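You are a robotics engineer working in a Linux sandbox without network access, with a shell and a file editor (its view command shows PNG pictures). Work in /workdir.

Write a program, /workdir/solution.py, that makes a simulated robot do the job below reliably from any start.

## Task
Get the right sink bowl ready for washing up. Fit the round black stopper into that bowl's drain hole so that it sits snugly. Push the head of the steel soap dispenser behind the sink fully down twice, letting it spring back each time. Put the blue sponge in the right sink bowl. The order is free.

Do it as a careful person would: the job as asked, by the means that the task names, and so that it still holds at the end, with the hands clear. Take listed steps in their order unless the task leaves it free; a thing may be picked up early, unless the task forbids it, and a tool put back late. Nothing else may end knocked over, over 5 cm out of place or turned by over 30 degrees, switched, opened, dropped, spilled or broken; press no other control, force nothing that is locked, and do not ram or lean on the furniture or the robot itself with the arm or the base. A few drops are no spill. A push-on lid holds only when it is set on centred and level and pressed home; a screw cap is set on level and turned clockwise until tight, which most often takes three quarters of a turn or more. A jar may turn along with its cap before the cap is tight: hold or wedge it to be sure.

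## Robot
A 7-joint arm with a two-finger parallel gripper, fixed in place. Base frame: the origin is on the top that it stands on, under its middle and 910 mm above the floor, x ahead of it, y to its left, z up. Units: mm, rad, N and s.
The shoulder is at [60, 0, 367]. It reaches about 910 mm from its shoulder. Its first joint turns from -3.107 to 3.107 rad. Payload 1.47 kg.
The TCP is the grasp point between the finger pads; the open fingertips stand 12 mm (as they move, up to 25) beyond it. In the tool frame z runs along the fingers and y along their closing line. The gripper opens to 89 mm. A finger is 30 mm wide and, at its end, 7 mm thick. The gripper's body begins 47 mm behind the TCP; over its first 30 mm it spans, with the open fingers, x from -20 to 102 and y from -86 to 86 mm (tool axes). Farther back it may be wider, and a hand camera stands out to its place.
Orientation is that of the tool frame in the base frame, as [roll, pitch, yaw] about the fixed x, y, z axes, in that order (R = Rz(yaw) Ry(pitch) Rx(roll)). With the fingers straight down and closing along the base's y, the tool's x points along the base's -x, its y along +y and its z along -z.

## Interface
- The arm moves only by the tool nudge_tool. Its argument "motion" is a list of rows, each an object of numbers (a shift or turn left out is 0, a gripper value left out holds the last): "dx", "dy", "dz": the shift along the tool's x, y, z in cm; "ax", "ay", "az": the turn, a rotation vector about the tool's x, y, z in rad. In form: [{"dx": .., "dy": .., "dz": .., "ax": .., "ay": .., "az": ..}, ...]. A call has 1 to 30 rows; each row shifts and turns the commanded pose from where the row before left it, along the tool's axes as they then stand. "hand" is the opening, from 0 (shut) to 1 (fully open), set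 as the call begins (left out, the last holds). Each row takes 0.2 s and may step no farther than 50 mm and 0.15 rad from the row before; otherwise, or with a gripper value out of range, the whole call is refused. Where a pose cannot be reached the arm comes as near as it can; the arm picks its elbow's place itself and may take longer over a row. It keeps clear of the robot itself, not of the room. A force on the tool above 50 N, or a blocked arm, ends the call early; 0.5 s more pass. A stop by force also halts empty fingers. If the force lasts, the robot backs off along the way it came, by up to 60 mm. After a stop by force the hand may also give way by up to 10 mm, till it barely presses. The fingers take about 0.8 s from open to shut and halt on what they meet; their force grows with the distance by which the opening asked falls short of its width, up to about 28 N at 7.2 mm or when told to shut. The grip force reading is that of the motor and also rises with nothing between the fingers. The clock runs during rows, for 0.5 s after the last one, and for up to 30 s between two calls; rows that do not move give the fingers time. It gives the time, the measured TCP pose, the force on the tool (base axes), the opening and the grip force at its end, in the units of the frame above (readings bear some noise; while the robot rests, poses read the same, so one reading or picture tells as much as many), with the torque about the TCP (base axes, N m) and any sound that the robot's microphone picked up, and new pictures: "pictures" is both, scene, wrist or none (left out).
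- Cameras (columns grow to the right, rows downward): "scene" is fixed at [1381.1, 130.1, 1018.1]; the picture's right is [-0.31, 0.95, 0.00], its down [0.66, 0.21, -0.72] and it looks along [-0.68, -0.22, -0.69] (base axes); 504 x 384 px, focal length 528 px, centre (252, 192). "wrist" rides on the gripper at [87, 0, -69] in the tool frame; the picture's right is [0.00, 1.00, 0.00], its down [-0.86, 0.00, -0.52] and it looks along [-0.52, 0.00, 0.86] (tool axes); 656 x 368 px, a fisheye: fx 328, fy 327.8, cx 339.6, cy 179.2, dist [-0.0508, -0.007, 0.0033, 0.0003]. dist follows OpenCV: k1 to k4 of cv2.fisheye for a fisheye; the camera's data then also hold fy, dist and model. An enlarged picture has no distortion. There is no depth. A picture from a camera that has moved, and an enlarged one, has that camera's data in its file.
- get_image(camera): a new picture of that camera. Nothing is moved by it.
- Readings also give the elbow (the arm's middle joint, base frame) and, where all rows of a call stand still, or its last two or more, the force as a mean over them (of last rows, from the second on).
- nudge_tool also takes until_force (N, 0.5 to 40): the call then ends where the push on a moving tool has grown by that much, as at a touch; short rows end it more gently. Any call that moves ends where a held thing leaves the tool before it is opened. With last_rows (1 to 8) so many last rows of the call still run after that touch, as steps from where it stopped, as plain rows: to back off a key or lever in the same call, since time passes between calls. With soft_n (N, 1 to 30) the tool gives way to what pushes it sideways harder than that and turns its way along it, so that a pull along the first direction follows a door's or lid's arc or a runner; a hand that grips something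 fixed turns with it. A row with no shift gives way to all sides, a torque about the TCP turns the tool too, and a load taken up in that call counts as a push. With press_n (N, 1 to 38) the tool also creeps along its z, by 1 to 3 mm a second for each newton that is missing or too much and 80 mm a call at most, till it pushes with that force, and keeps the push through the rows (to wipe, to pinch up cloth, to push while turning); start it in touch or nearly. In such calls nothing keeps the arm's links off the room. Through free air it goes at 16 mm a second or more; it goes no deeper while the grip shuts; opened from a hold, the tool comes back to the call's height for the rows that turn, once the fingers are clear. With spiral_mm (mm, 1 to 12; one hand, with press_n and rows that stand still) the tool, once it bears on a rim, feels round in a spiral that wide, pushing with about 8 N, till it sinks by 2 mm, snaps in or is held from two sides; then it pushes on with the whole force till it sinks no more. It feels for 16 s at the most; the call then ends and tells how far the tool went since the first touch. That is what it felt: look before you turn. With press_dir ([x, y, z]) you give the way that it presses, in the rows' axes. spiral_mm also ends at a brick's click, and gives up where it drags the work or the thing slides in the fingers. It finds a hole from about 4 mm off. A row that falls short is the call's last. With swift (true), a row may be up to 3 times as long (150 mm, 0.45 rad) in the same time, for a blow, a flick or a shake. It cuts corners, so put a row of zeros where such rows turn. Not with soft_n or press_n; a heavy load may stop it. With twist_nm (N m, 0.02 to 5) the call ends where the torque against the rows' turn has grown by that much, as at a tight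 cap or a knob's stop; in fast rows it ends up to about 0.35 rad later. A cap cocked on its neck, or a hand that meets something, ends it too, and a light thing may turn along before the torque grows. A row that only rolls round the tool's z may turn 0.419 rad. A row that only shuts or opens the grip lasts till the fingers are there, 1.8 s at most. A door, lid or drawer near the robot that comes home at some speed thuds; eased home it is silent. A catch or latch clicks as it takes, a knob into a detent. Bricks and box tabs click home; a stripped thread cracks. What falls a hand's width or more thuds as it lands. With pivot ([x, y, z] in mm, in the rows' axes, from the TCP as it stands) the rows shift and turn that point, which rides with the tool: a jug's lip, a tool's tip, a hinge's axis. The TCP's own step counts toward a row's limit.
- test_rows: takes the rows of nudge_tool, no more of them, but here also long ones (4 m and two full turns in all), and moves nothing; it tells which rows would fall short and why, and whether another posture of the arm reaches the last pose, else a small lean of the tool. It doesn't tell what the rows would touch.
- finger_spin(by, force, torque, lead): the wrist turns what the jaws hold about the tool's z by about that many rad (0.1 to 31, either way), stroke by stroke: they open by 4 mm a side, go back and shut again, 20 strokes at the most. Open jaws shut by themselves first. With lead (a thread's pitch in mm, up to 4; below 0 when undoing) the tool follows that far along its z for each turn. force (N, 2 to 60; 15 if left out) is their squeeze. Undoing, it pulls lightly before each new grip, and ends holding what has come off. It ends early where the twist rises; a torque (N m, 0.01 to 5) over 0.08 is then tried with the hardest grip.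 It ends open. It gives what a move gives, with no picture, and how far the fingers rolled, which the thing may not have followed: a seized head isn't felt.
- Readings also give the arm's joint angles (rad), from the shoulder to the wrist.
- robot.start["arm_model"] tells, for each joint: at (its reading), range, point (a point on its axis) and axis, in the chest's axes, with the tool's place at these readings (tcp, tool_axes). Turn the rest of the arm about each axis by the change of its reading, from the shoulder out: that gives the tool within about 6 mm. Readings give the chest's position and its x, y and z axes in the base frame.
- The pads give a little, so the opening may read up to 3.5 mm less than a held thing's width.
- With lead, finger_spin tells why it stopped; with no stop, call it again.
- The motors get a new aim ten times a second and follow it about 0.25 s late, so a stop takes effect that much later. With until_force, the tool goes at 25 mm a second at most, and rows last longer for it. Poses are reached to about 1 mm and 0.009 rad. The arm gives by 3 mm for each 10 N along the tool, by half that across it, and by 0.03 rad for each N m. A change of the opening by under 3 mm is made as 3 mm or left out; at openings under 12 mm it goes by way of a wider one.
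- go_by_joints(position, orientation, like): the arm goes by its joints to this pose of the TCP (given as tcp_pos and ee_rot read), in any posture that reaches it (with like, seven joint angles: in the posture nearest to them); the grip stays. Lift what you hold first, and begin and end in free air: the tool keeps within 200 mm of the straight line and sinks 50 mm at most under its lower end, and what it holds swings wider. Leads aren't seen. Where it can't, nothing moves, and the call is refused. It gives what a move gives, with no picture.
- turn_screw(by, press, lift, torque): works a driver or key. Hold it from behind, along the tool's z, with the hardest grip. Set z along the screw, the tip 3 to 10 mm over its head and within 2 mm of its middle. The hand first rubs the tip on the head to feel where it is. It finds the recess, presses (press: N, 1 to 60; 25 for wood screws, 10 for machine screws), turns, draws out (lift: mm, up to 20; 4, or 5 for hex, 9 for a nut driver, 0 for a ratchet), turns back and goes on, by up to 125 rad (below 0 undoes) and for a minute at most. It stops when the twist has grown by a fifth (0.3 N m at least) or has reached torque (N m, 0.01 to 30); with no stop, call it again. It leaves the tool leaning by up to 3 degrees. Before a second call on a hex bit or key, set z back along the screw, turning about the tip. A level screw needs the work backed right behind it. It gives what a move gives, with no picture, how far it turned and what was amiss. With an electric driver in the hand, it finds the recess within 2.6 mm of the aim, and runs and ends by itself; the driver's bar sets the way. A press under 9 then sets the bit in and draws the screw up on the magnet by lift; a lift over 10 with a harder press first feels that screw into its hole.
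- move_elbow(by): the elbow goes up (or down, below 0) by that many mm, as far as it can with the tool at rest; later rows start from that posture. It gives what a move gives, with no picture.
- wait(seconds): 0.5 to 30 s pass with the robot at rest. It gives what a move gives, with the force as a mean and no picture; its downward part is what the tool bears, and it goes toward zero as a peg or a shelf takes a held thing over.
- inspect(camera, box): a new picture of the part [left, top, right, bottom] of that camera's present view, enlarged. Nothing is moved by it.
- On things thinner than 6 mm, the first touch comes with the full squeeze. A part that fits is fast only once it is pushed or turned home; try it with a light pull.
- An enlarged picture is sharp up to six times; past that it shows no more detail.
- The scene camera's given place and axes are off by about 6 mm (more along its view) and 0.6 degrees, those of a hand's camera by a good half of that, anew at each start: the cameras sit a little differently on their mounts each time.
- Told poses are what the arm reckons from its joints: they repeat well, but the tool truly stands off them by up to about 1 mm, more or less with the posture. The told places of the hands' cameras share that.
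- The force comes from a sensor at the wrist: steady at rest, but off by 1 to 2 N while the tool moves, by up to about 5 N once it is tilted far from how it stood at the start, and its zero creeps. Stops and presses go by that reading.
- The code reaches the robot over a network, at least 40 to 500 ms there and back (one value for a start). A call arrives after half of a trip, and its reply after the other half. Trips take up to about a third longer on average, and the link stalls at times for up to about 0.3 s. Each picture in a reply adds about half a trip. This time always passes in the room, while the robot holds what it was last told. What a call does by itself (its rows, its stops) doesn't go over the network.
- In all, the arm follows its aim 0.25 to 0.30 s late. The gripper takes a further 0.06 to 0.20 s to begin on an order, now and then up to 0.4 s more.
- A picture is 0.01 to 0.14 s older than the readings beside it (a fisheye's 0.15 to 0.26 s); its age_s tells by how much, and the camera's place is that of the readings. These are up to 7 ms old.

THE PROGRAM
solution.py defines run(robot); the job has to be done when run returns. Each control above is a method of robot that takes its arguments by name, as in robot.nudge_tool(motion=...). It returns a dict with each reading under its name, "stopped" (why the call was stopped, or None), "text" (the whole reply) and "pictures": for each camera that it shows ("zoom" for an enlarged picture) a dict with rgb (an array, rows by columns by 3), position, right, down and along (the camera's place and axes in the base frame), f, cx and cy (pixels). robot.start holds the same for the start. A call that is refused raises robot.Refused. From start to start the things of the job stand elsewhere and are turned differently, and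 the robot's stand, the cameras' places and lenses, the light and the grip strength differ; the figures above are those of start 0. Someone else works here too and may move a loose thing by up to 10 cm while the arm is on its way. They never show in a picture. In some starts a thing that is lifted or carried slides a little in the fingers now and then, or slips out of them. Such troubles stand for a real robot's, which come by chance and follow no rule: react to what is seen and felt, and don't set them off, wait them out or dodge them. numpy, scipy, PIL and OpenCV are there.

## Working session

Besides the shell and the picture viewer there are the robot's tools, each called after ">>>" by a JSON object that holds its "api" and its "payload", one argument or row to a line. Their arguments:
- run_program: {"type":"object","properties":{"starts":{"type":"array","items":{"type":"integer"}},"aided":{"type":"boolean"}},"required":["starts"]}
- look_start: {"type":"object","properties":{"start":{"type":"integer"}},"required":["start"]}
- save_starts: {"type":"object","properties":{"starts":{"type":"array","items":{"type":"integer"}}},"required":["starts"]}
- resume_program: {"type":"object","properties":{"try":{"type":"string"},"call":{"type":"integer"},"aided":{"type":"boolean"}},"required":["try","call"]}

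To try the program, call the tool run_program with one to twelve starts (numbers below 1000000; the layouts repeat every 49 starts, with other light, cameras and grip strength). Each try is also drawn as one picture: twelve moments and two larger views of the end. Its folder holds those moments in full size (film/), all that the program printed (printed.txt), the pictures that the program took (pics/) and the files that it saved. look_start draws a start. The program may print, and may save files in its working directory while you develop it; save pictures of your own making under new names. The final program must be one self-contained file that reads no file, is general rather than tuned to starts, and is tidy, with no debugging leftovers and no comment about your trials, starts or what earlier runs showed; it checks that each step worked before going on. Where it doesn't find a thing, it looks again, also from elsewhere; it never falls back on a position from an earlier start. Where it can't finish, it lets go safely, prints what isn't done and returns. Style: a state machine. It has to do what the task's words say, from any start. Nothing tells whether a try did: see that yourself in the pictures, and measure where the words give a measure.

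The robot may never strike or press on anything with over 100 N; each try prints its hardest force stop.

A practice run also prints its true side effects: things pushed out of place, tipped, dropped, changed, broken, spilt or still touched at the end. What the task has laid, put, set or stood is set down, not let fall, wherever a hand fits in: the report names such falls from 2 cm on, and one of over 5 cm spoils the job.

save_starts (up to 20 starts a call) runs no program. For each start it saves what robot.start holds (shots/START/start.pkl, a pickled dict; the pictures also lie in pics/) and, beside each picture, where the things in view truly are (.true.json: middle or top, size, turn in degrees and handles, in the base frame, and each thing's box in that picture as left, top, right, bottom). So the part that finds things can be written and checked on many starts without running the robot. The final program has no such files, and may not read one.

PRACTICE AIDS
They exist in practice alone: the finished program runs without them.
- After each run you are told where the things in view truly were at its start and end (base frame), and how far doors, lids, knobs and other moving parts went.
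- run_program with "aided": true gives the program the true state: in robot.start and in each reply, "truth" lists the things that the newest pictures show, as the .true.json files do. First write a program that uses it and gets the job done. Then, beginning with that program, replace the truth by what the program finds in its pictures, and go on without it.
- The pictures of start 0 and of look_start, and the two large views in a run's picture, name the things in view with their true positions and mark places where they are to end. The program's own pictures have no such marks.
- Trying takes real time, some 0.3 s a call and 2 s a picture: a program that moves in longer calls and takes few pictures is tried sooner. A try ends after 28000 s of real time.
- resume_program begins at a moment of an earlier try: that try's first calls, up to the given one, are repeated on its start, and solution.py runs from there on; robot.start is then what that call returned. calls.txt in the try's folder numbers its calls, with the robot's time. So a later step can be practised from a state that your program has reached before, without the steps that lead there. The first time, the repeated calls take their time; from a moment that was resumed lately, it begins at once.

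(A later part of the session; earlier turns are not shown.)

>>> {"api": "run_program", "payload": {
  "starts": [7,3,20,12,37,9,15,41],
  "aided": true
}}

```text
start 7: the program ran to its end; ended at 667 s after 345 calls; force stops 0; side effects: none; picture: runs/012_start7/film.png
truly, at the start (base frame, mm): sink stopper middle [858.0, 77.0, 9.0], turned -158.0 degrees; disposer mouth top [671.0, -202.0, -238.0], turned 180.0 degrees; soap pump middle [685.0, -421.0, 81.0], slid to -0.0 (shut 0.0, open 14.0); scrub sponge middle [781.0, -392.0, 10.0]; right sink bowl top [677.0, -176.0, -224.0], turned 180.0 degrees
truly, at the end (base frame, mm): sink stopper middle [669.0, -205.0, -228.0], turned 73.0 degrees; disposer mouth top [671.0, -202.0, -238.0], turned 180.0 degrees; soap pump middle [685.0, -421.0, 81.0], slid to -0.0 (shut 0.0, open 14.0); scrub sponge middle [797.0, -384.0, 10.0]; right sink bowl top [677.0, -176.0, -224.0], turned 180.0 degrees; round trivet middle [376.0, -188.0, 3.0], turned 180.0 degrees; tap spout middle [873.0, -332.0, 315.0], turned to 0.0 degrees (shut -50.0, open 50.0); soap dish middle [542.0, -412.0, 10.0], turned 180.0 degrees; soap pump collar middle [669.0, -426.0, 49.0], turned to -0.0 degrees (shut 0.0, open 70.0); dirty mug middle [215.0, -200.0, 48.0], turned 35.0 degrees; disposer button middle [325.0, -380.0, 13.0], slid to -0.0 (shut 0.0, open 6.0)
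truly, parts that move: soap pump slides from 0 (shut) to 14 (open) mm: -0 at the start, -0 to 14 on the way, -0 at the end; tap spout turns from -50 (shut) to 50 (open) degrees: 0 at the start, 0 to 0 on the way, 0 at the end; tap lever turns from 0 (shut) to 30 (open) degrees: 0 at the start, 0 to 0 on the way, 0 at the end; soap pump collar turns from 0 (shut) to 70 (open) degrees: 0 at the start, 0 to 0 on the way, -0 at the end; tap heat knob turns from 0 (shut) to 60 (open) degrees: 0 at the start, 0 to 0 on the way, 0 at the end; disposer button slides from 0 (shut) to 6 (open) mm: -0 at the start, -0 to -0 on the way, -0 at the end; disposer plate turns from 0 (shut) to 360 (open) degrees: 0 at the start, 0 to 0 on the way, 0 at the end; right sink cupboard door turns from 0 (shut) to 100 (open) degrees: 0 at the start, 0 to 0 on the way, 0 at the end
_outlines #270 []
     sponge_outlines #272 [[9.73 Sponge([ 796.6 -381.2   10. ] 1.65)]]
     sponge_outlines #272 [[38.00 Sponge([ 850. -312. -214.] 1.57)]]
     sponge_outlines #275 [[19.05 Sponge([ 801.1 -381.7   10. ] 1.62)]]
     sponge_outlines #278 [[12.42 Sponge([ 798.1 -384.3   10. ] 1.62)]]
     sponge_outlines #280 [[10.94 Sponge([ 793.4 -389.9   10. ] 1.64)]]
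     sponge_outlines #280 []
     sponge_outlines #283 [[18.67 Sponge([ 801.2 -381.5   10. ] 1.62)]]
     sponge_outlines #286 [[14.28 Sponge([ 798.9 -384.1   10. ] 1.62)]]
     sponge_outlines #288 [[11.13 Sponge([ 797.8 -384.4   10. ] 1.63)]]
     sponge_outlines #288 []
     sponge_outlines #291 [[19.14 Sponge([ 801.4 -381.7   10. ] 1.62)]]
     sponge_outlines #294 [[11.87 Sponge([ 797.5 -384.4   10. ] 1.62)]]
     sponge_outlines #296 []
     sponge_outlines #296 []
     sponge_outlines #298 [[7.10 Sponge([ 787.  -387.2   10. ] 1.54)]]
     sponge_outlines #298 []
     sponge_outlines #301 [[18.47 Sponge([ 800.9 -381.5   10. ] 1.62)]]
     sponge_outlines #304 [[14.06 Sponge([ 798.8 -384.2   10. ] 1.61)]]
find_sponge: the sponge was not seen
== recover t=578 #304
== find_sponge t=582 #306
     sponge_outlines #308 []
     sponge_outlines #308 []
     sponge_outlines #310 [[10.05 Sponge([ 796.8 -381.5   10. ] 1.64)]]
     sponge_outlines #310 [[40.00 Sponge([ 851. -312. -214.] 1.57)]]
     sponge_outlines #313 [[19.14 Sponge([ 801.4 -381.7   10. ] 1.62)]]
     sponge_outlines #316 [[13.02 Sponge([ 798.1 -384.1   10. ] 1.61)]]
     sponge_outlines #318 [[10.62 Sponge([ 793.5 -390.    10. ] 1.63)]]
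     sponge_outlines #318 []
     sponge_outlines #321 [[18.80 Sponge([ 801.1 -381.4   10. ] 1.62)]]
     sponge_outlines #324 [[14.45 Sponge([ 799.  -384.3   10. ] 1.61)]]
     sponge_outlines #326 [[10.91 Sponge([ 797.9 -385.1   10. ] 1.63)]]
     sponge_outlines #326 []
     sponge_outlines #329 [[19.52 Sponge([ 801.3 -381.6   10. ] 1.62)]]
     sponge_outlines #332 [[12.97 Sponge([ 798.1 -384.3   10. ] 1.61)]]
     sponge_outlines #334 []
     sponge_outlines #334 []
     sponge_outlines #336 [[7.07 Sponge([ 787.  -387.2   10. ] 1.54)]]
     sponge_outlines #336 []
     sponge_outlines #339 [[17.46 Sponge([ 800.5 -381.5   10. ] 1.62)]]
     sponge_outlines #342 [[14.82 Sponge([ 799.2 -384.    10. ] 1.62)]]
find_sponge: the sponge was not seen
== recover t=658 #342
== withdraw t=663 #344
Not done: the stopper is not seated in the drain
Not done: the sponge is not set down in the right bowl

start 3: the program ran to its end; ended at 504 s after 316 calls; force stops 0; side effects: stopper was dropped, not set down; picture: runs/012_start3/film.png
truly, at the start (base frame, mm): sink stopper middle [811.0, 80.0, 9.0], turned 82.0 degrees; disposer mouth top [571.0, -202.0, -238.0], turned 180.0 degrees; soap pump middle [585.0, -421.0, 81.0], slid to -0.0 (shut 0.0, open 14.0); scrub sponge middle [681.0, -392.0, 10.0]; right sink bowl top [577.0, -176.0, -224.0], turned 180.0 degrees
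truly, at the end (base frame, mm): sink stopper middle [573.0, -203.0, -228.0], turned 75.0 degrees; disposer mouth top [571.0, -202.0, -238.0], turned 180.0 degrees; soap pump middle [585.0, -421.0, 81.0], slid to -0.0 (shut 0.0, open 14.0); scrub sponge middle [642.0, -113.0, -214.0]; right sink bowl top [577.0, -176.0, -224.0], turned 180.0 degrees; round trivet middle [276.0, -188.0, 3.0], turned 180.0 degrees; tap spout middle [773.0, -332.0, 315.0], turned to 0.0 degrees (shut -50.0, open 50.0); soap dish middle [442.0, -412.0, 10.0], turned 180.0 degrees; soap pump collar middle [569.0, -426.0, 49.0], turned to 0.3 degrees (shut 0.0, open 70.0); dirty mug middle [115.0, -200.0, 48.0], turned 35.0 degrees; disposer button middle [225.0, -380.0, 13.0], slid to -0.0 (shut 0.0, open 6.0)
truly, parts that move: soap pump slides from 0 (shut) to 14 (open) mm: -0 at the start, -0 to 14 on the way, -0 at the end; tap spout turns from -50 (shut) to 50 (open) degrees: 0 at the start, 0 to 0 on the way, 0 at the end; tap lever turns from 0 (shut) to 30 (open) degrees: 0 at the start, 0 to 0 on the way, 0 at the end; soap pump collar turns from 0 (shut) to 70 (open) degrees: 0 at the start, 0 to 0.4 on the way, 0.3 at the end; tap heat knob turns from 0 (shut) to 60 (open) degrees: 0 at the start, 0 to 0 on the way, 0 at the end; disposer button slides from 0 (shut) to 6 (open) mm: -0 at the start, -0 to -0 on the way, -0 at the end; disposer plate turns from 0 (shut) to 360 (open) degrees: 0 at the start, 0 to 0 on the way, 0 at the end; right sink cupboard door turns from 0 (shut) to 100 (open) degrees: 0 at the start, 0 to 0 on the way, 0 at the end
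37.0]]
     TRUE scrub sponge [641.0, -110.0, -151.0] [[639.0, -171.0, -153.0], [697.0, -84.0, -153.0], [643.0, -48.0, -148.0], [587.0, -136.0, -152.0]]
     TRUE scrub sponge [642.0, -111.0, -214.0] [[638.0, -172.0, -217.0], [697.0, -85.0, -212.0], [643.0, -49.0, -217.0], [589.0, -139.0, -222.0]]
     TRUE scrub sponge [642.0, -113.0, -214.0] [[640.0, -175.0, -212.0], [698.0, -86.0, -212.0], [644.0, -51.0, -217.0], [586.0, -139.0, -212.0]]
       #267 [625.4, -138.1, -193.7] F [-0.5, 0.8, 1.2] gap 82.5 0.1 {'hand': 0.9234234234234234} 
== check_sponge t=429 #268
     sponge_outlines #271 [[9.22 Sponge([ 641.1 -111.1 -214. ] 0.98)]]
     measure_rim #274 Disc([ 570.4 -199.8 -223.8] [ 0.004 -0.002  1.   ] [0.79 0.98])
     fin_direction #274 [[-0.99   0.139  0.004] 1.33]
     measure_rim #277 Disc([ 570.5 -201.5 -223.7] [-0.001 -0.006  1.   ] [0.76 1.00])
     fin_direction #277 [[-0.966  0.259  0.001] 2.72]
== find_stopper t=442 #277
       #278 [589.1, -183.3, 35.1] F [0.5, -0.2, -0.3] gap 88.4 0.0 {'hand': 1.0} 
     spot_stoppers #279 [[131.9 -91.   17. ] [ 621.9 -140.  -207. ] [ 601.9 -130.  -207. ] [139.9 -59.   17. ] [ 575.9 -196.  -207. ]]
find_stopper: a move fell short
== recover t=450 #280
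== find_stopper t=452 #282
     spot_stoppers #284 [[ 487.9 -381.    17. ] [ 483.9 -100.  -207. ] [ 587.9 -180.  -207. ] [ 577.9 -202.  -207. ]]
     measure_rim #287 Disc([ 484.6 -405.7   12.5] [-0.128 -0.076  0.989] [0.40 0.35])
     measure_rim #290 Disc([ 463.  -393.6   10.6] [-0.038 -0.028  0.999] [0.44 0.40])
     measure_rim #293 Disc([ 465.9  -88.2 -200.8] [-0.04   0.017  0.999] [0.34 0.36])
     measure_rim #296 Disc([ 487.8  -76.2 -202.1] [ 0.128 -0.087  0.988] [0.41 0.31])
     spot_stoppers #298 [[ 457.9 -389.    17. ] [ 643.9 -252.  -207. ] [ 617.9 -250.  -207. ] [ 417.9 -399.    17. ] [957.9  -5.   17. ] [ 569.9 -188.  -207. ]]
     measure_rim #301 Disc([ 467.8 -386.1    8.1] [-0.027 -0.143  0.989] [0.38 0.28])
     measure_rim #304 Disc([ 470.5 -387.6   10.5] [-0.132  0.021  0.991] [0.39 0.30])
     measure_rim #307 Disc([ 663.5 -266.  -214.1] [0.112 0.213 0.971] [0.28 0.36])
     measure_rim #310 Disc([ 644.3 -234.9 -200.1] [ 0.016 -0.099  0.995] [0.39 0.34])
     spot_stoppers #312 [[ 151.9 -183.    17. ] [ 455.9 -389.    17. ] [ 277.9 -435.    17. ] [ 661.9 -270.  -207. ] [ 485.9 -268.  -207. ] [ 571.9 -194.  -207. ]]
find_stopper: a move fell short
== recover t=498 #313
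== withdraw t=501 #315
Not done: the stopper is not seated in the drain

start 20: the program ran to its end; ended at 240 s after 130 calls; force stops 0; side effects: none; picture: runs/012_start20/film.png
truly, at the start (base frame, mm): sink stopper middle [792.0, 61.0, 9.0], turned -37.0 degrees; disposer mouth top [571.0, -202.0, -238.0], turned 180.0 degrees; soap pump middle [585.0, -421.0, 81.0], slid to -0.0 (shut 0.0, open 14.0); scrub sponge middle [681.0, -392.0, 10.0]; right sink bowl top [577.0, -176.0, -224.0], turned 180.0 degrees
truly, at the end (base frame, mm): sink stopper middle [572.0, -199.0, -227.0], turned -37.0 degrees; disposer mouth top [571.0, -202.0, -238.0], turned 180.0 degrees; soap pump middle [585.0, -421.0, 81.0], slid to -0.0 (shut 0.0, open 14.0); scrub sponge middle [531.0, -116.0, -214.0]; right sink bowl top [577.0, -176.0, -224.0], turned 180.0 degrees; round trivet middle [276.0, -188.0, 3.0], turned 180.0 degrees; tap spout middle [773.0, -332.0, 315.0], turned to 0.0 degrees (shut -50.0, open 50.0); soap dish middle [442.0, -412.0, 10.0], turned 180.0 degrees; soap pump collar middle [569.0, -426.0, 49.0], turned to 0.1 degrees (shut 0.0, open 70.0); dirty mug middle [115.0, -200.0, 48.0], turned 35.0 degrees; disposer button middle [225.0, -380.0, 13.0], slid to -0.0 (shut 0.0, open 6.0)
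truly, parts that move: soap pump slides from 0 (shut) to 14 (open) mm: -0 at the start, -0 to 14 on the way, -0 at the end; tap spout turns from -50 (shut) to 50 (open) degrees: 0 at the start, 0 to 0 on the way, 0 at the end; tap lever turns from 0 (shut) to 30 (open) degrees: 0 at the start, 0 to 0 on the way, 0 at the end; soap pump collar turns from 0 (shut) to 70 (open) degrees: 0 at the start, 0 to 0.1 on the way, 0.1 at the end; tap heat knob turns from 0 (shut) to 60 (open) degrees: 0 at the start, 0 to 0 on the way, 0 at the end; disposer button slides from 0 (shut) to 6 (open) mm: -0 at the start, -0 to -0 on the way, -0 at the end; disposer plate turns from 0 (shut) to 360 (open) degrees: 0 at the start, 0 to 0 on the way, 0 at the end; right sink cupboard door turns from 0 (shut) to 100 (open) degrees: 0 at the start, 0 to 0 on the way, 0 at the end
scrub sponge [611.0, -241.0, -210.0] [[637.0, -298.0, -207.0], [648.0, -192.0, -210.0], [584.0, -185.0, -214.0], [573.0, -291.0, -206.0]]
       #104 [609.8, -215.6, 57.2] F [0.0, -0.6, -0.1] gap 52.0 0.0 {} stopped in row 9: the held thing left the tool; the commanded pose is 
lay_sponge: a move was cut short (stopped in row 9: the held thing left the tool; the commanded pose is now the measured one)
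== recover t=191 #104
== find_sponge t=194 #106
       #107 [578.8, -195.7, 17.3] F [0.2, -0.3, -0.2] gap 88.8 0.0 {'hand': 1.0} 
     sponge_outlines #108 []
     sponge_outlines #108 [[9.54 Sponge([ 609.2 -240.3 -214. ] 1.43)]]
       #109 [610.2, -251.2, -9.9] F [0.4, -0.3, 0.1] gap 88.8 0.2 {'hand': 1.0} 
     sponge_outlines #111 [[18.84 Sponge([ 609.7 -241.3 -214. ] 1.45)]]
     sponge_outlines #114 [[9.62 Sponge([ 611.  -243.1 -214. ] 1.48)]]
== grip_sponge t=204 #114
     plan_sponge_grip #114 [Pose([ 611.  -243.1 -199.8] yaw 1.48 lean [0. 0.]) 0 0.00]
       #115 [610.8, -243.4, -149.8] F [0.2, -0.3, -0.2] gap 88.8 0.1 {'hand': 1.0} 
     sponge_outlines #116 [[13.14 Sponge([ 611.1 -243.5 -214. ] 1.48)]]
     TRUE scrub sponge [612.0, -241.0, -211.0] [[639.0, -297.0, -207.0], [649.0, -192.0, -211.0], [584.0, -186.0, -209.0], [574.0, -290.0, -207.0]]
       #118 [611.3, -243.3, -197.9] F [0.6, -0.7, 1.5] gap 53.6 4.5 {'hand': 0.5855855855855856} 
     TRUE scrub sponge [611.0, -241.0, -201.0] [[638.0, -297.0, -198.0], [649.0, -192.0, -200.0], [584.0, -185.0, -204.0], [574.0, -290.0, -197.0]]
== lay_sponge t=215 #119
     plan_sponge_rest #119 Pose([ 528.7 -117.1 -199.8] yaw 0.52 lean [0. 0.])
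     TRUE scrub sponge [531.0, -116.0, -141.0] [[501.0, -170.0, -138.0], [593.0, -119.0, -140.0], [561.0, -61.0, -144.0], [470.0, -114.0, -137.0]]
     TRUE scrub sponge [532.0, -116.0, -213.0] [[503.0, -171.0, -207.0], [594.0, -119.0, -211.0], [561.0, -62.0, -213.0], [470.0, -114.0, -212.0]]
     TRUE scrub sponge [531.0, -116.0, -214.0] [[502.0, -171.0, -212.0], [593.0, -117.0, -212.0], [561.0, -61.0, -206.0], [469.0, -115.0, -212.0]]
       #122 [529.2, -117.2, -200.1] F [0.2, -0.1, -0.1] gap 81.6 0.0 {'hand': 0.9234234234234234} 
== check_sponge t=227 #123
     sponge_outlines #126 [[8.66 Sponge([ 531.  -115.8 -214. ] 0.53)]]
     measure_rim #129 Disc([ 570.4 -199.3 -220. ] [-0.021 -0.034  0.999] [0.70 1.00])
     fin_direction #129 [[0.601 0.798 0.04 ] 7.59]
== withdraw t=235 #129
Done: the stopper is seated, the pump pressed twice, the sponge in the bowl.

start 12: the program ran to its end; ended at 173 s after 102 calls; force stops 0; side effects: none; picture: runs/012_start12/film.png
truly, at the start (base frame, mm): sink stopper middle [304.0, 28.0, 9.0], turned -8.0 degrees; disposer mouth top [571.0, -202.0, -238.0], turned 180.0 degrees; soap pump middle [585.0, -421.0, 81.0], slid to -0.0 (shut 0.0, open 14.0); scrub sponge middle [681.0, -392.0, 10.0]; right sink bowl top [577.0, -176.0, -224.0], turned 180.0 degrees
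truly, at the end (base frame, mm): sink stopper middle [573.0, -200.0, -228.0], turned -8.0 degrees; disposer mouth top [571.0, -202.0, -238.0], turned 180.0 degrees; soap pump middle [585.0, -421.0, 81.0], slid to -0.0 (shut 0.0, open 14.0); scrub sponge middle [612.0, -126.0, -214.0]; right sink bowl top [577.0, -176.0, -224.0], turned 180.0 degrees; round trivet middle [276.0, -188.0, 3.0], turned 180.0 degrees; tap spout middle [773.0, -332.0, 315.0], turned to 0.0 degrees (shut -50.0, open 50.0); soap dish middle [442.0, -412.0, 10.0], turned 180.0 degrees; soap pump collar middle [569.0, -426.0, 49.0], turned to 0.0 degrees (shut 0.0, open 70.0); dirty mug middle [115.0, -200.0, 48.0], turned 35.0 degrees; disposer button middle [225.0, -380.0, 13.0], slid to -0.0 (shut 0.0, open 6.0)
truly, parts that move: soap pump slides from 0 (shut) to 14 (open) mm: -0 at the start, -0 to 14 on the way, -0 at the end; tap spout turns from -50 (shut) to 50 (open) degrees: 0 at the start, 0 to 0 on the way, 0 at the end; tap lever turns from 0 (shut) to 30 (open) degrees: 0 at the start, 0 to 0 on the way, 0 at the end; soap pump collar turns from 0 (shut) to 70 (open) degrees: 0 at the start, 0 to 0 on the way, 0 at the end; tap heat knob turns from 0 (shut) to 60 (open) degrees: 0 at the start, 0 to 0 on the way, 0 at the end; disposer button slides from 0 (shut) to 6 (open) mm: -0 at the start, -0 to -0 on the way, -0 at the end; disposer plate turns from 0 (shut) to 360 (open) degrees: 0 at the start, 0 to 0 on the way, 0 at the end; right sink cupboard door turns from 0 (shut) to 100 (open) degrees: 0 at the start, 0 to 0 on the way, 0 at the end
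 #75 [570.0, -425.5, 104.9] F [-5.1, 5.1, 21.1] gap 0.0 20.2 {} 
       #76 [570.0, -425.5, 104.9] F [-8.0, 6.8, 26.0] gap 0.0 19.9 {} 
       #77 [570.1, -425.1, 150.5] F [0.3, 0.3, 0.0] gap 0.0 21.1 {} 
== check_pump t=131 #77
     measure_pump #80 [ 568.7 -425.    96. ]
== find_sponge t=133 #80
       #81 [569.8, -388.0, 356.0] F [-0.4, 0.1, 0.0] gap 88.4 0.1 {'hand': 1.0} 
     sponge_outlines #82 [[6.00 Sponge([ 682.2 -389.    10. ] 1.57)]]
     sponge_outlines #82 [[12.00 Sponge([ 727.2 -310.  -214. ] 1.57)]]
     sponge_outlines #85 [[8.00 Sponge([ 680.7 -389.    10. ] 1.57)]]
== grip_sponge t=137 #85
     plan_sponge_grip #85 [Pose([ 680.  -352.6   26.2] yaw -1.30 lean [-0.14 -0.04]) -34 0.15]
       #86 [679.0, -345.4, 75.6] F [0.4, 0.2, 0.7] gap 88.4 0.0 {'hand': 1.0} 
     sponge_outlines #87 [[9.00 Sponge([ 681.7 -389.5   10. ] 1.57)]]
     TRUE scrub sponge [683.0, -392.0, 10.0] [[650.0, -444.0, 10.0], [715.0, -446.0, 10.0], [708.0, -343.0, 0.0], [652.0, -339.0, 17.0]]
       #89 [679.7, -352.7, 28.5] F [-0.4, 1.0, 3.0] gap 53.1 3.6 {'hand': 0.5855855855855856} 
     TRUE scrub sponge [683.0, -393.0, 13.0] [[714.0, -447.0, 18.0], [710.0, -342.0, 14.0], [650.0, -340.0, 8.0], [648.0, -444.0, 8.0]]
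== lay_sponge t=146 #90
     plan_sponge_rest #90 Pose([ 581.6  -96.8 -197.8] yaw -0.52 lean [-0.07 -0.13])
     TRUE scrub sponge [614.0, -123.0, -127.0] [[628.0, -183.0, -123.0], [675.0, -138.0, -129.0], [595.0, -67.0, -129.0], [554.0, -108.0, -131.0]]
     TRUE scrub sponge [613.0, -124.0, -148.0] [[627.0, -183.0, -143.0], [674.0, -139.0, -150.0], [595.0, -68.0, -149.0], [553.0, -108.0, -152.0]]
     TRUE scrub sponge [613.0, -125.0, -214.0] [[627.0, -185.0, -213.0], [674.0, -140.0, -214.0], [594.0, -71.0, -224.0], [553.0, -111.0, -214.0]]
     TRUE scrub sponge [612.0, -126.0, -214.0] [[628.0, -186.0, -212.0], [673.0, -139.0, -217.0], [596.0, -66.0, -217.0], [552.0, -112.0, -206.0]]
       #94 [582.3, -98.8, -195.1] F [-0.1, 0.2, 0.2] gap 81.8 0.1 {'hand': 0.9234234234234234} 
     TRUE scrub sponge [612.0, -126.0, -214.0] [[628.0, -186.0, -212.0], [673.0, -139.0, -217.0], [596.0, -66.0, -212.0], [552.0, -112.0, -206.0]]
== check_sponge t=163 #95
     sponge_outlines #98 [[8.35 Sponge([ 612.1 -123.4 -214. ] 2.37)]]
     measure_rim #101 Disc([ 571.5 -198.6 -221.4] [ 0.007 -0.018  1.   ] [0.84 0.68])
     fin_direction #101 [[0.139 0.99  0.017] 2.97]
== withdraw t=169 #101
Done: the stopper is seated, the pump pressed twice, the sponge in the bowl.

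start 37: the program ran to its end; ended at 166 s after 104 calls; force stops 0; side effects: none; picture: runs/012_start37/film.png
truly, at the start (base frame, mm): sink stopper middle [363.0, -22.0, 9.0], turned -180.0 degrees; disposer mouth top [571.0, -202.0, -238.0], turned 180.0 degrees; soap pump middle [585.0, -421.0, 81.0], slid to -0.0 (shut 0.0, open 14.0); scrub sponge middle [681.0, -392.0, 10.0]; right sink bowl top [577.0, -176.0, -224.0], turned 180.0 degrees; lid middle [165.0, -535.0, 202.0], turned -168.0 degrees; washing-up liquid middle [165.0, -535.0, 104.0], turned -168.0 degrees; disposer button middle [225.0, -380.0, 13.0], slid to -0.0 (shut 0.0, open 6.0); soap dish middle [442.0, -412.0, 10.0], turned 180.0 degrees; dirty mug middle [115.0, -200.0, 48.0], turned 35.0 degrees
truly, at the end (base frame, mm): sink stopper middle [572.0, -206.0, -228.0], turned -179.0 degrees; disposer mouth top [571.0, -202.0, -238.0], turned 180.0 degrees; soap pump middle [585.0, -421.0, 81.0], slid to -0.0 (shut 0.0, open 14.0); scrub sponge middle [615.0, -120.0, -214.0]; right sink bowl top [577.0, -176.0, -224.0], turned 180.0 degrees; round trivet middle [276.0, -188.0, 3.0], turned 180.0 degrees; tap spout middle [773.0, -332.0, 315.0], turned to 0.0 degrees (shut -50.0, open 50.0); soap dish middle [442.0, -412.0, 10.0], turned 180.0 degrees; soap pump collar middle [569.0, -426.0, 49.0], turned to 0.0 degrees (shut 0.0, open 70.0); dirty mug middle [115.0, -200.0, 48.0], turned 35.0 degrees; disposer button middle [225.0, -380.0, 13.0], slid to -0.0 (shut 0.0, open 6.0)
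truly, parts that move: soap pump slides from 0 (shut) to 14 (open) mm: -0 at the start, -0 to 14 on the way, -0 at the end; disposer button slides from 0 (shut) to 6 (open) mm: -0 at the start, -0 to -0 on the way, -0 at the end; tap spout turns from -50 (shut) to 50 (open) degrees: 0 at the start, 0 to 0 on the way, 0 at the end; tap lever turns from 0 (shut) to 30 (open) degrees: 0 at the start, 0 to 0 on the way, 0 at the end; soap pump collar turns from 0 (shut) to 70 (open) degrees: 0 at the start, 0 to 0 on the way, 0 at the end; tap heat knob turns from 0 (shut) to 60 (open) degrees: 0 at the start, 0 to 0 on the way, 0 at the end; disposer plate turns from 0 (shut) to 360 (open) degrees: 0 at the start, 0 to 0 on the way, 0 at the end; dishwasher program dial turns from 0 (shut) to 240 (open) degrees: 0 at the start, 0 to 0 on the way, 0 at the end
8, 104.1] F [-9.7, 8.6, 32.9] gap 0.0 22.3 {} 
       #78 [568.7, -425.8, 104.1] F [-10.3, 9.5, 37.1] gap 0.0 22.6 {} 
       #79 [568.3, -425.1, 149.1] F [0.1, 0.2, -0.3] gap 0.0 22.8 {} 
== check_pump t=124 #79
     measure_pump #82 [ 567.8 -425.4   94. ]
== find_sponge t=127 #82
       #83 [570.2, -387.4, 356.4] F [0.6, 0.0, -0.1] gap 88.8 0.0 {'hand': 1.0} 
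     sponge_outlines #84 [[8.00 Sponge([ 680.3 -390.4   10. ] 1.57)]]
     sponge_outlines #84 [[14.00 Sponge([ 725.3 -311.4 -214. ] 1.57)]]
     sponge_outlines #87 [[7.00 Sponge([ 679.8 -389.9   10. ] 1.57)]]
== grip_sponge t=131 #87
     plan_sponge_grip #87 [Pose([ 679.1 -353.6   26.2] yaw -1.30 lean [-0.14 -0.04]) -34 0.15]
       #88 [677.1, -346.5, 75.7] F [1.0, -0.3, 0.1] gap 88.8 0.1 {'hand': 1.0} 
     sponge_outlines #89 [[10.00 Sponge([ 679.8 -389.9   10. ] 1.57)]]
     TRUE scrub sponge [683.0, -392.0, 10.0] [[651.0, -444.0, 9.0], [716.0, -446.0, 10.0], [708.0, -342.0, 0.0], [652.0, -339.0, 17.0]]
       #91 [679.3, -353.7, 28.5] F [0.3, 0.5, 2.3] gap 53.2 4.3 {'hand': 0.5855855855855856} 
     TRUE scrub sponge [683.0, -392.0, 13.0] [[649.0, -444.0, 9.0], [715.0, -446.0, 18.0], [710.0, -341.0, 14.0], [650.0, -340.0, 8.0]]
== lay_sponge t=140 #92
     plan_sponge_rest #92 Pose([ 580.7  -97.2 -197.8] yaw -0.52 lean [-0.07 -0.13])
     TRUE scrub sponge [611.0, -119.0, -140.0] [[626.0, -178.0, -144.0], [671.0, -131.0, -152.0], [592.0, -65.0, -129.0], [550.0, -108.0, -135.0]]
     TRUE scrub sponge [610.0, -119.0, -160.0] [[625.0, -178.0, -164.0], [671.0, -131.0, -172.0], [591.0, -65.0, -150.0], [550.0, -109.0, -155.0]]
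     TRUE scrub sponge [614.0, -119.0, -214.0] [[631.0, -178.0, -215.0], [676.0, -131.0, -211.0], [594.0, -63.0, -221.0], [554.0, -106.0, -207.0]]
       #95 [582.8, -96.6, -192.8] F [-0.7, 0.2, 5.1] gap 53.2 4.3 {'until_force': 10.0} stopped in row 20: the force on the tool changed by as much as was ask
     TRUE scrub sponge [615.0, -120.0, -214.0] [[633.0, -179.0, -212.0], [676.0, -131.0, -212.0], [596.0, -61.0, -217.0], [553.0, -110.0, -206.0]]
       #96 [582.9, -96.7, -192.5] F [0.1, 0.0, -0.2] gap 82.0 0.0 {'hand': 0.9234234234234234} 
== check_sponge t=156 #97
     sponge_outlines #100 [[9.36 Sponge([ 613.4 -119.  -214. ] 2.41)]]
     measure_rim #103 Disc([ 570.  -204.4 -221. ] [-0.006 -0.003  1.   ] [0.90 0.84])
     fin_direction #103 [[-0.017  1.     0.003] 2.91]
== withdraw t=162 #103
Done: the stopper is seated, the pump pressed twice, the sponge in the bowl.

start 9: the program ran to its end; ended at 224 s after 131 calls; force stops 0; side effects: none; picture: runs/012_start9/film.png
truly, at the start (base frame, mm): sink stopper middle [546.0, 55.0, 9.0], turned 45.0 degrees; disposer mouth top [621.0, -202.0, -238.0], turned 180.0 degrees; soap pump middle [635.0, -421.0, 81.0], slid to -0.0 (shut 0.0, open 14.0); scrub sponge middle [731.0, -392.0, 10.0]; right sink bowl top [627.0, -176.0, -224.0], turned 180.0 degrees; round trivet middle [326.0, -188.0, 3.0], turned 180.0 degrees
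truly, at the end (base frame, mm): sink stopper middle [621.0, -205.0, -228.0], turned 52.0 degrees; disposer mouth top [621.0, -202.0, -238.0], turned 180.0 degrees; soap pump middle [635.0, -421.0, 81.0], slid to -0.0 (shut 0.0, open 14.0); scrub sponge middle [691.0, -117.0, -214.0]; right sink bowl top [627.0, -176.0, -224.0], turned 180.0 degrees; round trivet middle [326.0, -188.0, 3.0], turned 180.0 degrees; tap spout middle [823.0, -332.0, 315.0], turned to 0.0 degrees (shut -50.0, open 50.0); soap dish middle [492.0, -412.0, 10.0], turned 180.0 degrees; soap pump collar middle [619.0, -426.0, 49.0], turned to 0.1 degrees (shut 0.0, open 70.0); dirty mug middle [165.0, -200.0, 48.0], turned 35.0 degrees; disposer button middle [275.0, -380.0, 13.0], slid to -0.0 (shut 0.0, open 6.0)
truly, parts that move: soap pump slides from 0 (shut) to 14 (open) mm: -0 at the start, -0 to 14 on the way, -0 at the end; tap spout turns from -50 (shut) to 50 (open) degrees: 0 at the start, 0 to 0 on the way, 0 at the end; tap lever turns from 0 (shut) to 30 (open) degrees: 0 at the start, 0 to 0 on the way, 0 at the end; soap pump collar turns from 0 (shut) to 70 (open) degrees: 0 at the start, 0 to 0.1 on the way, 0.1 at the end; tap heat knob turns from 0 (shut) to 60 (open) degrees: 0 at the start, 0 to 0 on the way, 0 at the end; disposer button slides from 0 (shut) to 6 (open) mm: -0 at the start, -0 to -0 on the way, -0 at the end; disposer plate turns from 0 (shut) to 360 (open) degrees: 0 at the start, 0 to 0 on the way, 0 at the end; right sink cupboard door turns from 0 (shut) to 100 (open) degrees: 0 at the start, 0 to 0 on the way, 0 at the end
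103 [620.3, -426.6, 103.7] F [-6.3, 4.4, 19.9] gap 0.0 22.0 {} 
       #104 [620.3, -426.6, 103.7] F [-6.1, 5.2, 23.2] gap 0.0 22.8 {} 
       #105 [620.3, -426.6, 103.6] F [-8.7, 7.2, 27.8] gap 0.0 21.4 {} 
       #106 [619.7, -426.0, 150.1] F [0.6, -0.4, -0.4] gap 0.0 17.7 {} 
== check_pump t=174 #106
     measure_pump #109 [ 620.4 -426.5   94. ]
== find_sponge t=177 #109
       #110 [619.4, -391.0, 356.5] F [0.3, -0.4, -0.5] gap 88.8 0.0 {'hand': 1.0} 
     sponge_outlines #111 [[6.00 Sponge([ 732.4 -390.5   10. ] 1.57)]]
     sponge_outlines #111 [[12.00 Sponge([ 777.4 -311.5 -214. ] 1.57)]]
     sponge_outlines #114 [[8.00 Sponge([ 731.4 -390.5   10. ] 1.57)]]
== grip_sponge t=181 #114
     plan_sponge_grip #114 [Pose([ 729.1 -377.8   28.8] yaw -1.39 lean [-0.59 -0.11]) 0 0.60]
     sponge_outlines #116 [[8.00 Sponge([ 730.9 -390.5   10. ] 1.57)]]
     TRUE scrub sponge [731.0, -395.0, 10.0] [[701.0, -448.0, 9.0], [766.0, -447.0, 13.0], [761.0, -344.0, 2.0], [696.0, -343.0, 8.0]]
       #118 [730.3, -376.8, 31.9] F [0.9, 0.4, 2.4] gap 53.2 4.4 {'hand': 0.5855855855855856} 
     TRUE scrub sponge [730.0, -396.0, 15.0] [[699.0, -449.0, 11.0], [765.0, -448.0, 18.0], [761.0, -345.0, 11.0], [694.0, -345.0, 7.0]]
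== lay_sponge t=190 #119
     plan_sponge_rest #119 Pose([ 681.  -127.7 -195.2] yaw 1.05 lean [ 0.52 -0.3 ])
     TRUE scrub sponge [628.0, -192.0, 28.0] [[577.0, -227.0, 38.0], [681.0, -222.0, 20.0], [679.0, -158.0, 14.0], [580.0, -160.0, 44.0]]
     TRUE scrub sponge [691.0, -114.0, -149.0] [[687.0, -175.0, -157.0], [749.0, -93.0, -152.0], [698.0, -51.0, -145.0], [635.0, -133.0, -153.0]]
     TRUE scrub sponge [691.0, -115.0, -214.0] [[686.0, -177.0, -206.0], [748.0, -92.0, -216.0], [696.0, -53.0, -217.0], [635.0, -136.0, -221.0]]
     TRUE scrub sponge [691.0, -116.0, -214.0] [[684.0, -178.0, -206.0], [749.0, -94.0, -212.0], [698.0, -55.0, -217.0], [633.0, -139.0, -212.0]]
       #123 [682.6, -128.7, -193.3] F [0.8, -0.1, -0.7] gap 82.4 0.0 {'hand': 0.9234234234234234} 
     TRUE scrub sponge [691.0, -117.0, -214.0] [[684.0, -178.0, -206.0], [749.0, -94.0, -212.0], [698.0, -55.0, -217.0], [633.0, -139.0, -212.0]]
== check_sponge t=211 #124
     sponge_outlines #127 [[8.40 Sponge([ 691.6 -115.2 -214. ] 0.92)]]
     measure_rim #130 Disc([ 620.8 -204.4 -221.2] [ 0.004 -0.003  1.   ] [0.82 0.92])
     fin_direction #130 [[-0.788  0.616  0.005] 2.59]
== withdraw t=220 #130
Done: the stopper is seated, the pump pressed twice, the sponge in the bowl.

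start 15: the program ran to its end; ended at 195 s after 118 calls; force stops 0; side effects: none; picture: runs/012_start15/film.png
truly, at the start (base frame, mm): sink stopper middle [764.0, 77.0, 9.0], turned -158.0 degrees; disposer mouth top [621.0, -202.0, -238.0], turned 180.0 degrees; soap pump middle [635.0, -421.0, 81.0], slid to -0.0 (shut 0.0, open 14.0); scrub sponge middle [731.0, -392.0, 10.0]; right sink bowl top [627.0, -176.0, -224.0], turned 180.0 degrees; round trivet middle [326.0, -188.0, 3.0], turned 180.0 degrees; dirty mug middle [165.0, -200.0, 48.0], turned 35.0 degrees; tap spout middle [823.0, -332.0, 315.0], turned to 0.0 degrees (shut -50.0, open 50.0)
truly, at the end (base frame, mm): sink stopper middle [622.0, -202.0, -228.0], turned -159.0 degrees; disposer mouth top [621.0, -202.0, -238.0], turned 180.0 degrees; soap pump middle [635.0, -421.0, 81.0], slid to -0.0 (shut 0.0, open 14.0); scrub sponge middle [694.0, -116.0, -214.0]; right sink bowl top [627.0, -176.0, -224.0], turned 180.0 degrees; round trivet middle [326.0, -188.0, 3.0], turned 180.0 degrees; tap spout middle [823.0, -332.0, 315.0], turned to 0.0 degrees (shut -50.0, open 50.0); soap dish middle [492.0, -412.0, 10.0], turned 180.0 degrees; soap pump collar middle [619.0, -426.0, 49.0], turned to 0.1 degrees (shut 0.0, open 70.0); dirty mug middle [165.0, -200.0, 48.0], turned 35.0 degrees; disposer button middle [275.0, -380.0, 13.0], slid to -0.0 (shut 0.0, open 6.0)
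truly, parts that move: soap pump slides from 0 (shut) to 14 (open) mm: -0 at the start, -0 to 14 on the way, -0 at the end; tap spout turns from -50 (shut) to 50 (open) degrees: 0 at the start, 0 to 0 on the way, 0 at the end; soap pump collar turns from 0 (shut) to 70 (open) degrees: 0 at the start, 0 to 0.1 on the way, 0.1 at the end; tap lever turns from 0 (shut) to 30 (open) degrees: 0 at the start, 0 to 0 on the way, 0 at the end; tap heat knob turns from 0 (shut) to 60 (open) degrees: 0 at the start, 0 to 0 on the way, 0 at the end; disposer button slides from 0 (shut) to 6 (open) mm: -0 at the start, -0 to -0 on the way, -0 at the end; disposer plate turns from 0 (shut) to 360 (open) degrees: 0 at the start, 0 to 0 on the way, 0 at the end; right sink cupboard door turns from 0 (shut) to 100 (open) degrees: 0 at the start, 0 to 0 on the way, 0 at the end
#91 [620.0, -426.6, 104.3] F [-6.2, 5.0, 25.1] gap 0.0 21.9 {} 
       #92 [620.0, -426.6, 104.2] F [-8.7, 7.1, 29.7] gap 0.0 21.7 {} 
       #93 [618.1, -426.0, 151.2] F [0.1, -0.1, 0.0] gap 0.0 22.6 {} 
== check_pump t=147 #93
     measure_pump #96 [ 620.2 -426.6   96. ]
== find_sponge t=149 #96
       #97 [620.2, -390.7, 356.5] F [-0.1, 0.0, 0.4] gap 88.7 0.1 {'hand': 1.0} 
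     sponge_outlines #98 [[6.00 Sponge([ 732.2 -390.6   10. ] 1.57)]]
     sponge_outlines #98 [[12.00 Sponge([ 778.2 -311.6 -214. ] 1.57)]]
     sponge_outlines #101 [[8.00 Sponge([ 732.2 -391.6   10. ] 1.57)]]
== grip_sponge t=154 #101
     plan_sponge_grip #101 [Pose([ 730.6 -348.8   28.5] yaw -1.39 lean [-0.44 -0.08]) -34 0.45]
       #102 [727.1, -326.9, 74.2] F [0.7, -0.3, 0.7] gap 88.7 0.0 {'hand': 1.0} 
     sponge_outlines #103 [[8.00 Sponge([ 731.2 -391.6   10. ] 1.57)]]
     TRUE scrub sponge [734.0, -394.0, 10.0] [[766.0, -447.0, 13.0], [761.0, -343.0, 0.0], [705.0, -340.0, 15.0], [701.0, -446.0, 8.0]]
       #105 [731.1, -348.9, 28.9] F [0.2, 0.5, 3.3] gap 53.3 3.5 {'hand': 0.5855855855855856} 
     TRUE scrub sponge [735.0, -394.0, 14.0] [[766.0, -448.0, 18.0], [762.0, -341.0, 15.0], [705.0, -340.0, 11.0], [701.0, -446.0, 9.0]]
== lay_sponge t=163 #106
     plan_sponge_rest #106 Pose([ 666.7 -153.8 -195.5] yaw 1.05 lean [ 0.39 -0.23])
     TRUE scrub sponge [658.0, -182.0, 17.0] [[612.0, -221.0, 31.0], [715.0, -204.0, 11.0], [703.0, -142.0, 2.0], [604.0, -164.0, 36.0]]
     TRUE scrub sponge [694.0, -117.0, -155.0] [[683.0, -177.0, -152.0], [753.0, -99.0, -163.0], [704.0, -55.0, -159.0], [639.0, -139.0, -149.0]]
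     TRUE scrub sponge [695.0, -116.0, -214.0] [[683.0, -176.0, -217.0], [754.0, -97.0, -212.0], [705.0, -54.0, -212.0], [641.0, -140.0, -223.0]]
     TRUE scrub sponge [694.0, -116.0, -214.0] [[685.0, -178.0, -212.0], [753.0, -97.0, -212.0], [704.0, -55.0, -212.0], [635.0, -136.0, -217.0]]
       #110 [667.2, -153.6, -196.6] F [0.2, 0.7, -0.5] gap 82.1 0.1 {'hand': 0.9234234234234234} 
     TRUE scrub sponge [694.0, -116.0, -214.0] [[685.0, -178.0, -212.0], [753.0, -97.0, -212.0], [704.0, -55.0, -212.0], [635.0, -136.0, -212.0]]
== check_sponge t=182 #111
     sponge_outlines #114 [[9.24 Sponge([ 695.8 -115.8 -214. ] 0.88)]]
     measure_rim #117 Disc([ 622.2 -202.7 -221.4] [-0.001 -0.006  1.   ] [0.84 0.99])
     fin_direction #117 [[-0.358  0.934  0.006] 6.11]
== withdraw t=191 #117
Done: the stopper is seated, the pump pressed twice, the sponge in the bowl.

start 41: the program ran to its end; ended at 238 s after 157 calls; force stops 0; side effects: none; picture: runs/012_start41/film.png
truly, at the start (base frame, mm): sink stopper middle [316.0, 5.0, 9.0], turned 76.0 degrees; disposer mouth top [521.0, -202.0, -238.0], turned 180.0 degrees; soap pump middle [535.0, -421.0, 81.0], slid to -0.0 (shut 0.0, open 14.0); scrub sponge middle [631.0, -392.0, 10.0]; right sink bowl top [527.0, -176.0, -224.0], turned 180.0 degrees; tap spout middle [723.0, -332.0, 315.0], turned to 0.0 degrees (shut -50.0, open 50.0); round trivet middle [226.0, -188.0, 3.0], turned 180.0 degrees
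truly, at the end (base frame, mm): sink stopper middle [524.0, -202.0, -228.0], turned 76.0 degrees; disposer mouth top [521.0, -202.0, -238.0], turned 180.0 degrees; soap pump middle [535.0, -421.0, 81.0], slid to -0.0 (shut 0.0, open 14.0); scrub sponge middle [609.0, -65.0, -212.0]; right sink bowl top [527.0, -176.0, -224.0], turned 180.0 degrees; round trivet middle [226.0, -188.0, 3.0], turned 180.0 degrees; tap spout middle [723.0, -332.0, 315.0], turned to 0.0 degrees (shut -50.0, open 50.0); soap dish middle [392.0, -412.0, 10.0], turned 180.0 degrees; soap pump collar middle [519.0, -426.0, 49.0], turned to -0.0 degrees (shut 0.0, open 70.0); dirty mug middle [65.0, -200.0, 48.0], turned 35.0 degrees; disposer button middle [175.0, -380.0, 13.0], slid to -0.0 (shut 0.0, open 6.0)
truly, parts that move: soap pump slides from 0 (shut) to 14 (open) mm: -0 at the start, -0 to 14 on the way, -0 at the end; tap spout turns from -50 (shut) to 50 (open) degrees: 0 at the start, 0 to 0 on the way, 0 at the end; tap lever turns from 0 (shut) to 30 (open) degrees: 0 at the start, 0 to 0 on the way, 0 at the end; soap pump collar turns from 0 (shut) to 70 (open) degrees: 0 at the start, 0 to 0 on the way, -0 at the end; tap heat knob turns from 0 (shut) to 60 (open) degrees: 0 at the start, 0 to 0 on the way, 0 at the end; disposer plate turns from 0 (shut) to 360 (open) degrees: 0 at the start, 0 to 0 on the way, 0 at the end; disposer button slides from 0 (shut) to 6 (open) mm: -0 at the start, -0 to -0 on the way, -0 at the end; dishwasher program dial turns from 0 (shut) to 240 (open) degrees: 0 at the start, 0 to 0 on the way, 0 at the end
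 -205.0], [588.0, -17.0, -203.0], [549.0, -70.0, -197.0]]
== find_sponge t=159 #109
     TRUE scrub sponge [601.0, -83.0, -214.0] [[645.0, -126.0, -212.0], [660.0, -63.0, -215.0], [556.0, -39.0, -212.0], [542.0, -102.0, -212.0]]
     sponge_outlines #111 []
     sponge_outlines #111 [[11.93 Sponge([ 600.5  -81.8 -214. ] 2.91)]]
     sponge_outlines #114 [[10.84 Sponge([ 601.   -83.5 -214. ] 2.92)]]
     sponge_outlines #117 [[7.88 Sponge([ 599.8  -86.8 -214. ] 2.90)]]
== grip_sponge t=169 #117
     plan_sponge_grip #117 [Pose([ 580.8  -85.3 -194.5] yaw -0.51 lean [ 0.14 -0.08]) -18 0.00]
     sponge_outlines #119 [[12.66 Sponge([ 598.9  -83.2 -214. ] 2.92)]]
     TRUE scrub sponge [601.0, -83.0, -214.0] [[645.0, -128.0, -212.0], [659.0, -64.0, -220.0], [558.0, -38.0, -216.0], [543.0, -95.0, -219.0]]
       #121 [582.3, -85.4, -191.6] F [-0.4, 0.2, 3.2] gap 53.7 4.1 {'hand': 0.5855855855855856} 
     TRUE scrub sponge [609.0, -65.0, -212.0] [[644.0, -116.0, -207.0], [671.0, -56.0, -216.0], [574.0, -13.0, -217.0], [547.0, -73.0, -207.0]]
       #122 [580.6, -85.5, -180.6] F [-0.1, -0.6, -0.4] gap 52.1 0.0 {} stopped in row 3: the held thing left the tool; the commanded pose is 
grip_sponge: a move was cut short (stopped in row 3: the held thing left the tool; the commanded pose is now the measured one)
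== recover t=180 #122
== find_sponge t=182 #124
     sponge_outlines #126 []
     sponge_outlines #126 [[52.36 Sponge([ 626.1  -48.5 -214. ] 2.71)]]
     sponge_outlines #129 [[133.00 Sponge([ 651.1  -17.  -214. ] 3.14)]]
     sponge_outlines #132 []
     sponge_outlines #134 [[12.00 Sponge([ 615.6 -140.7   10. ] 0.00)] [30.53 Sponge([ 596.2 -218.7   10. ] 2.73)]]
     sponge_outlines #134 [[47.12 Sponge([ 625.1  -61.9 -214. ] 2.99)]]
     sponge_outlines #137 [[128.00 Sponge([ 651.1  -27.9 -214. ] 3.14)]]
     sponge_outlines #140 []
     sponge_outlines #142 [[45.25 Sponge([573.9 -45.2  10. ] 2.71)]]
     sponge_outlines #142 [[10.78 Sponge([ 610.1  -63.9 -214. ] 2.71)]]
     sponge_outlines #145 [[118.00 Sponge([ 643.1  -24.9 -214. ] 3.14)]]
     sponge_outlines #148 []
     sponge_outlines #150 []
     sponge_outlines #150 []
     sponge_outlines #152 []
     sponge_outlines #152 []
     sponge_outlines #154 []
     sponge_outlines #154 []
find_sponge: the sponge was not seen
== recover t=234 #154
== withdraw t=236 #156
       #157 [380.1, -142.8, 329.9] F [-0.1, -0.4, 0.2] gap 88.8 0.0 {'hand': 1.0} 
Not done: the sponge is not set down in the right bowl
```

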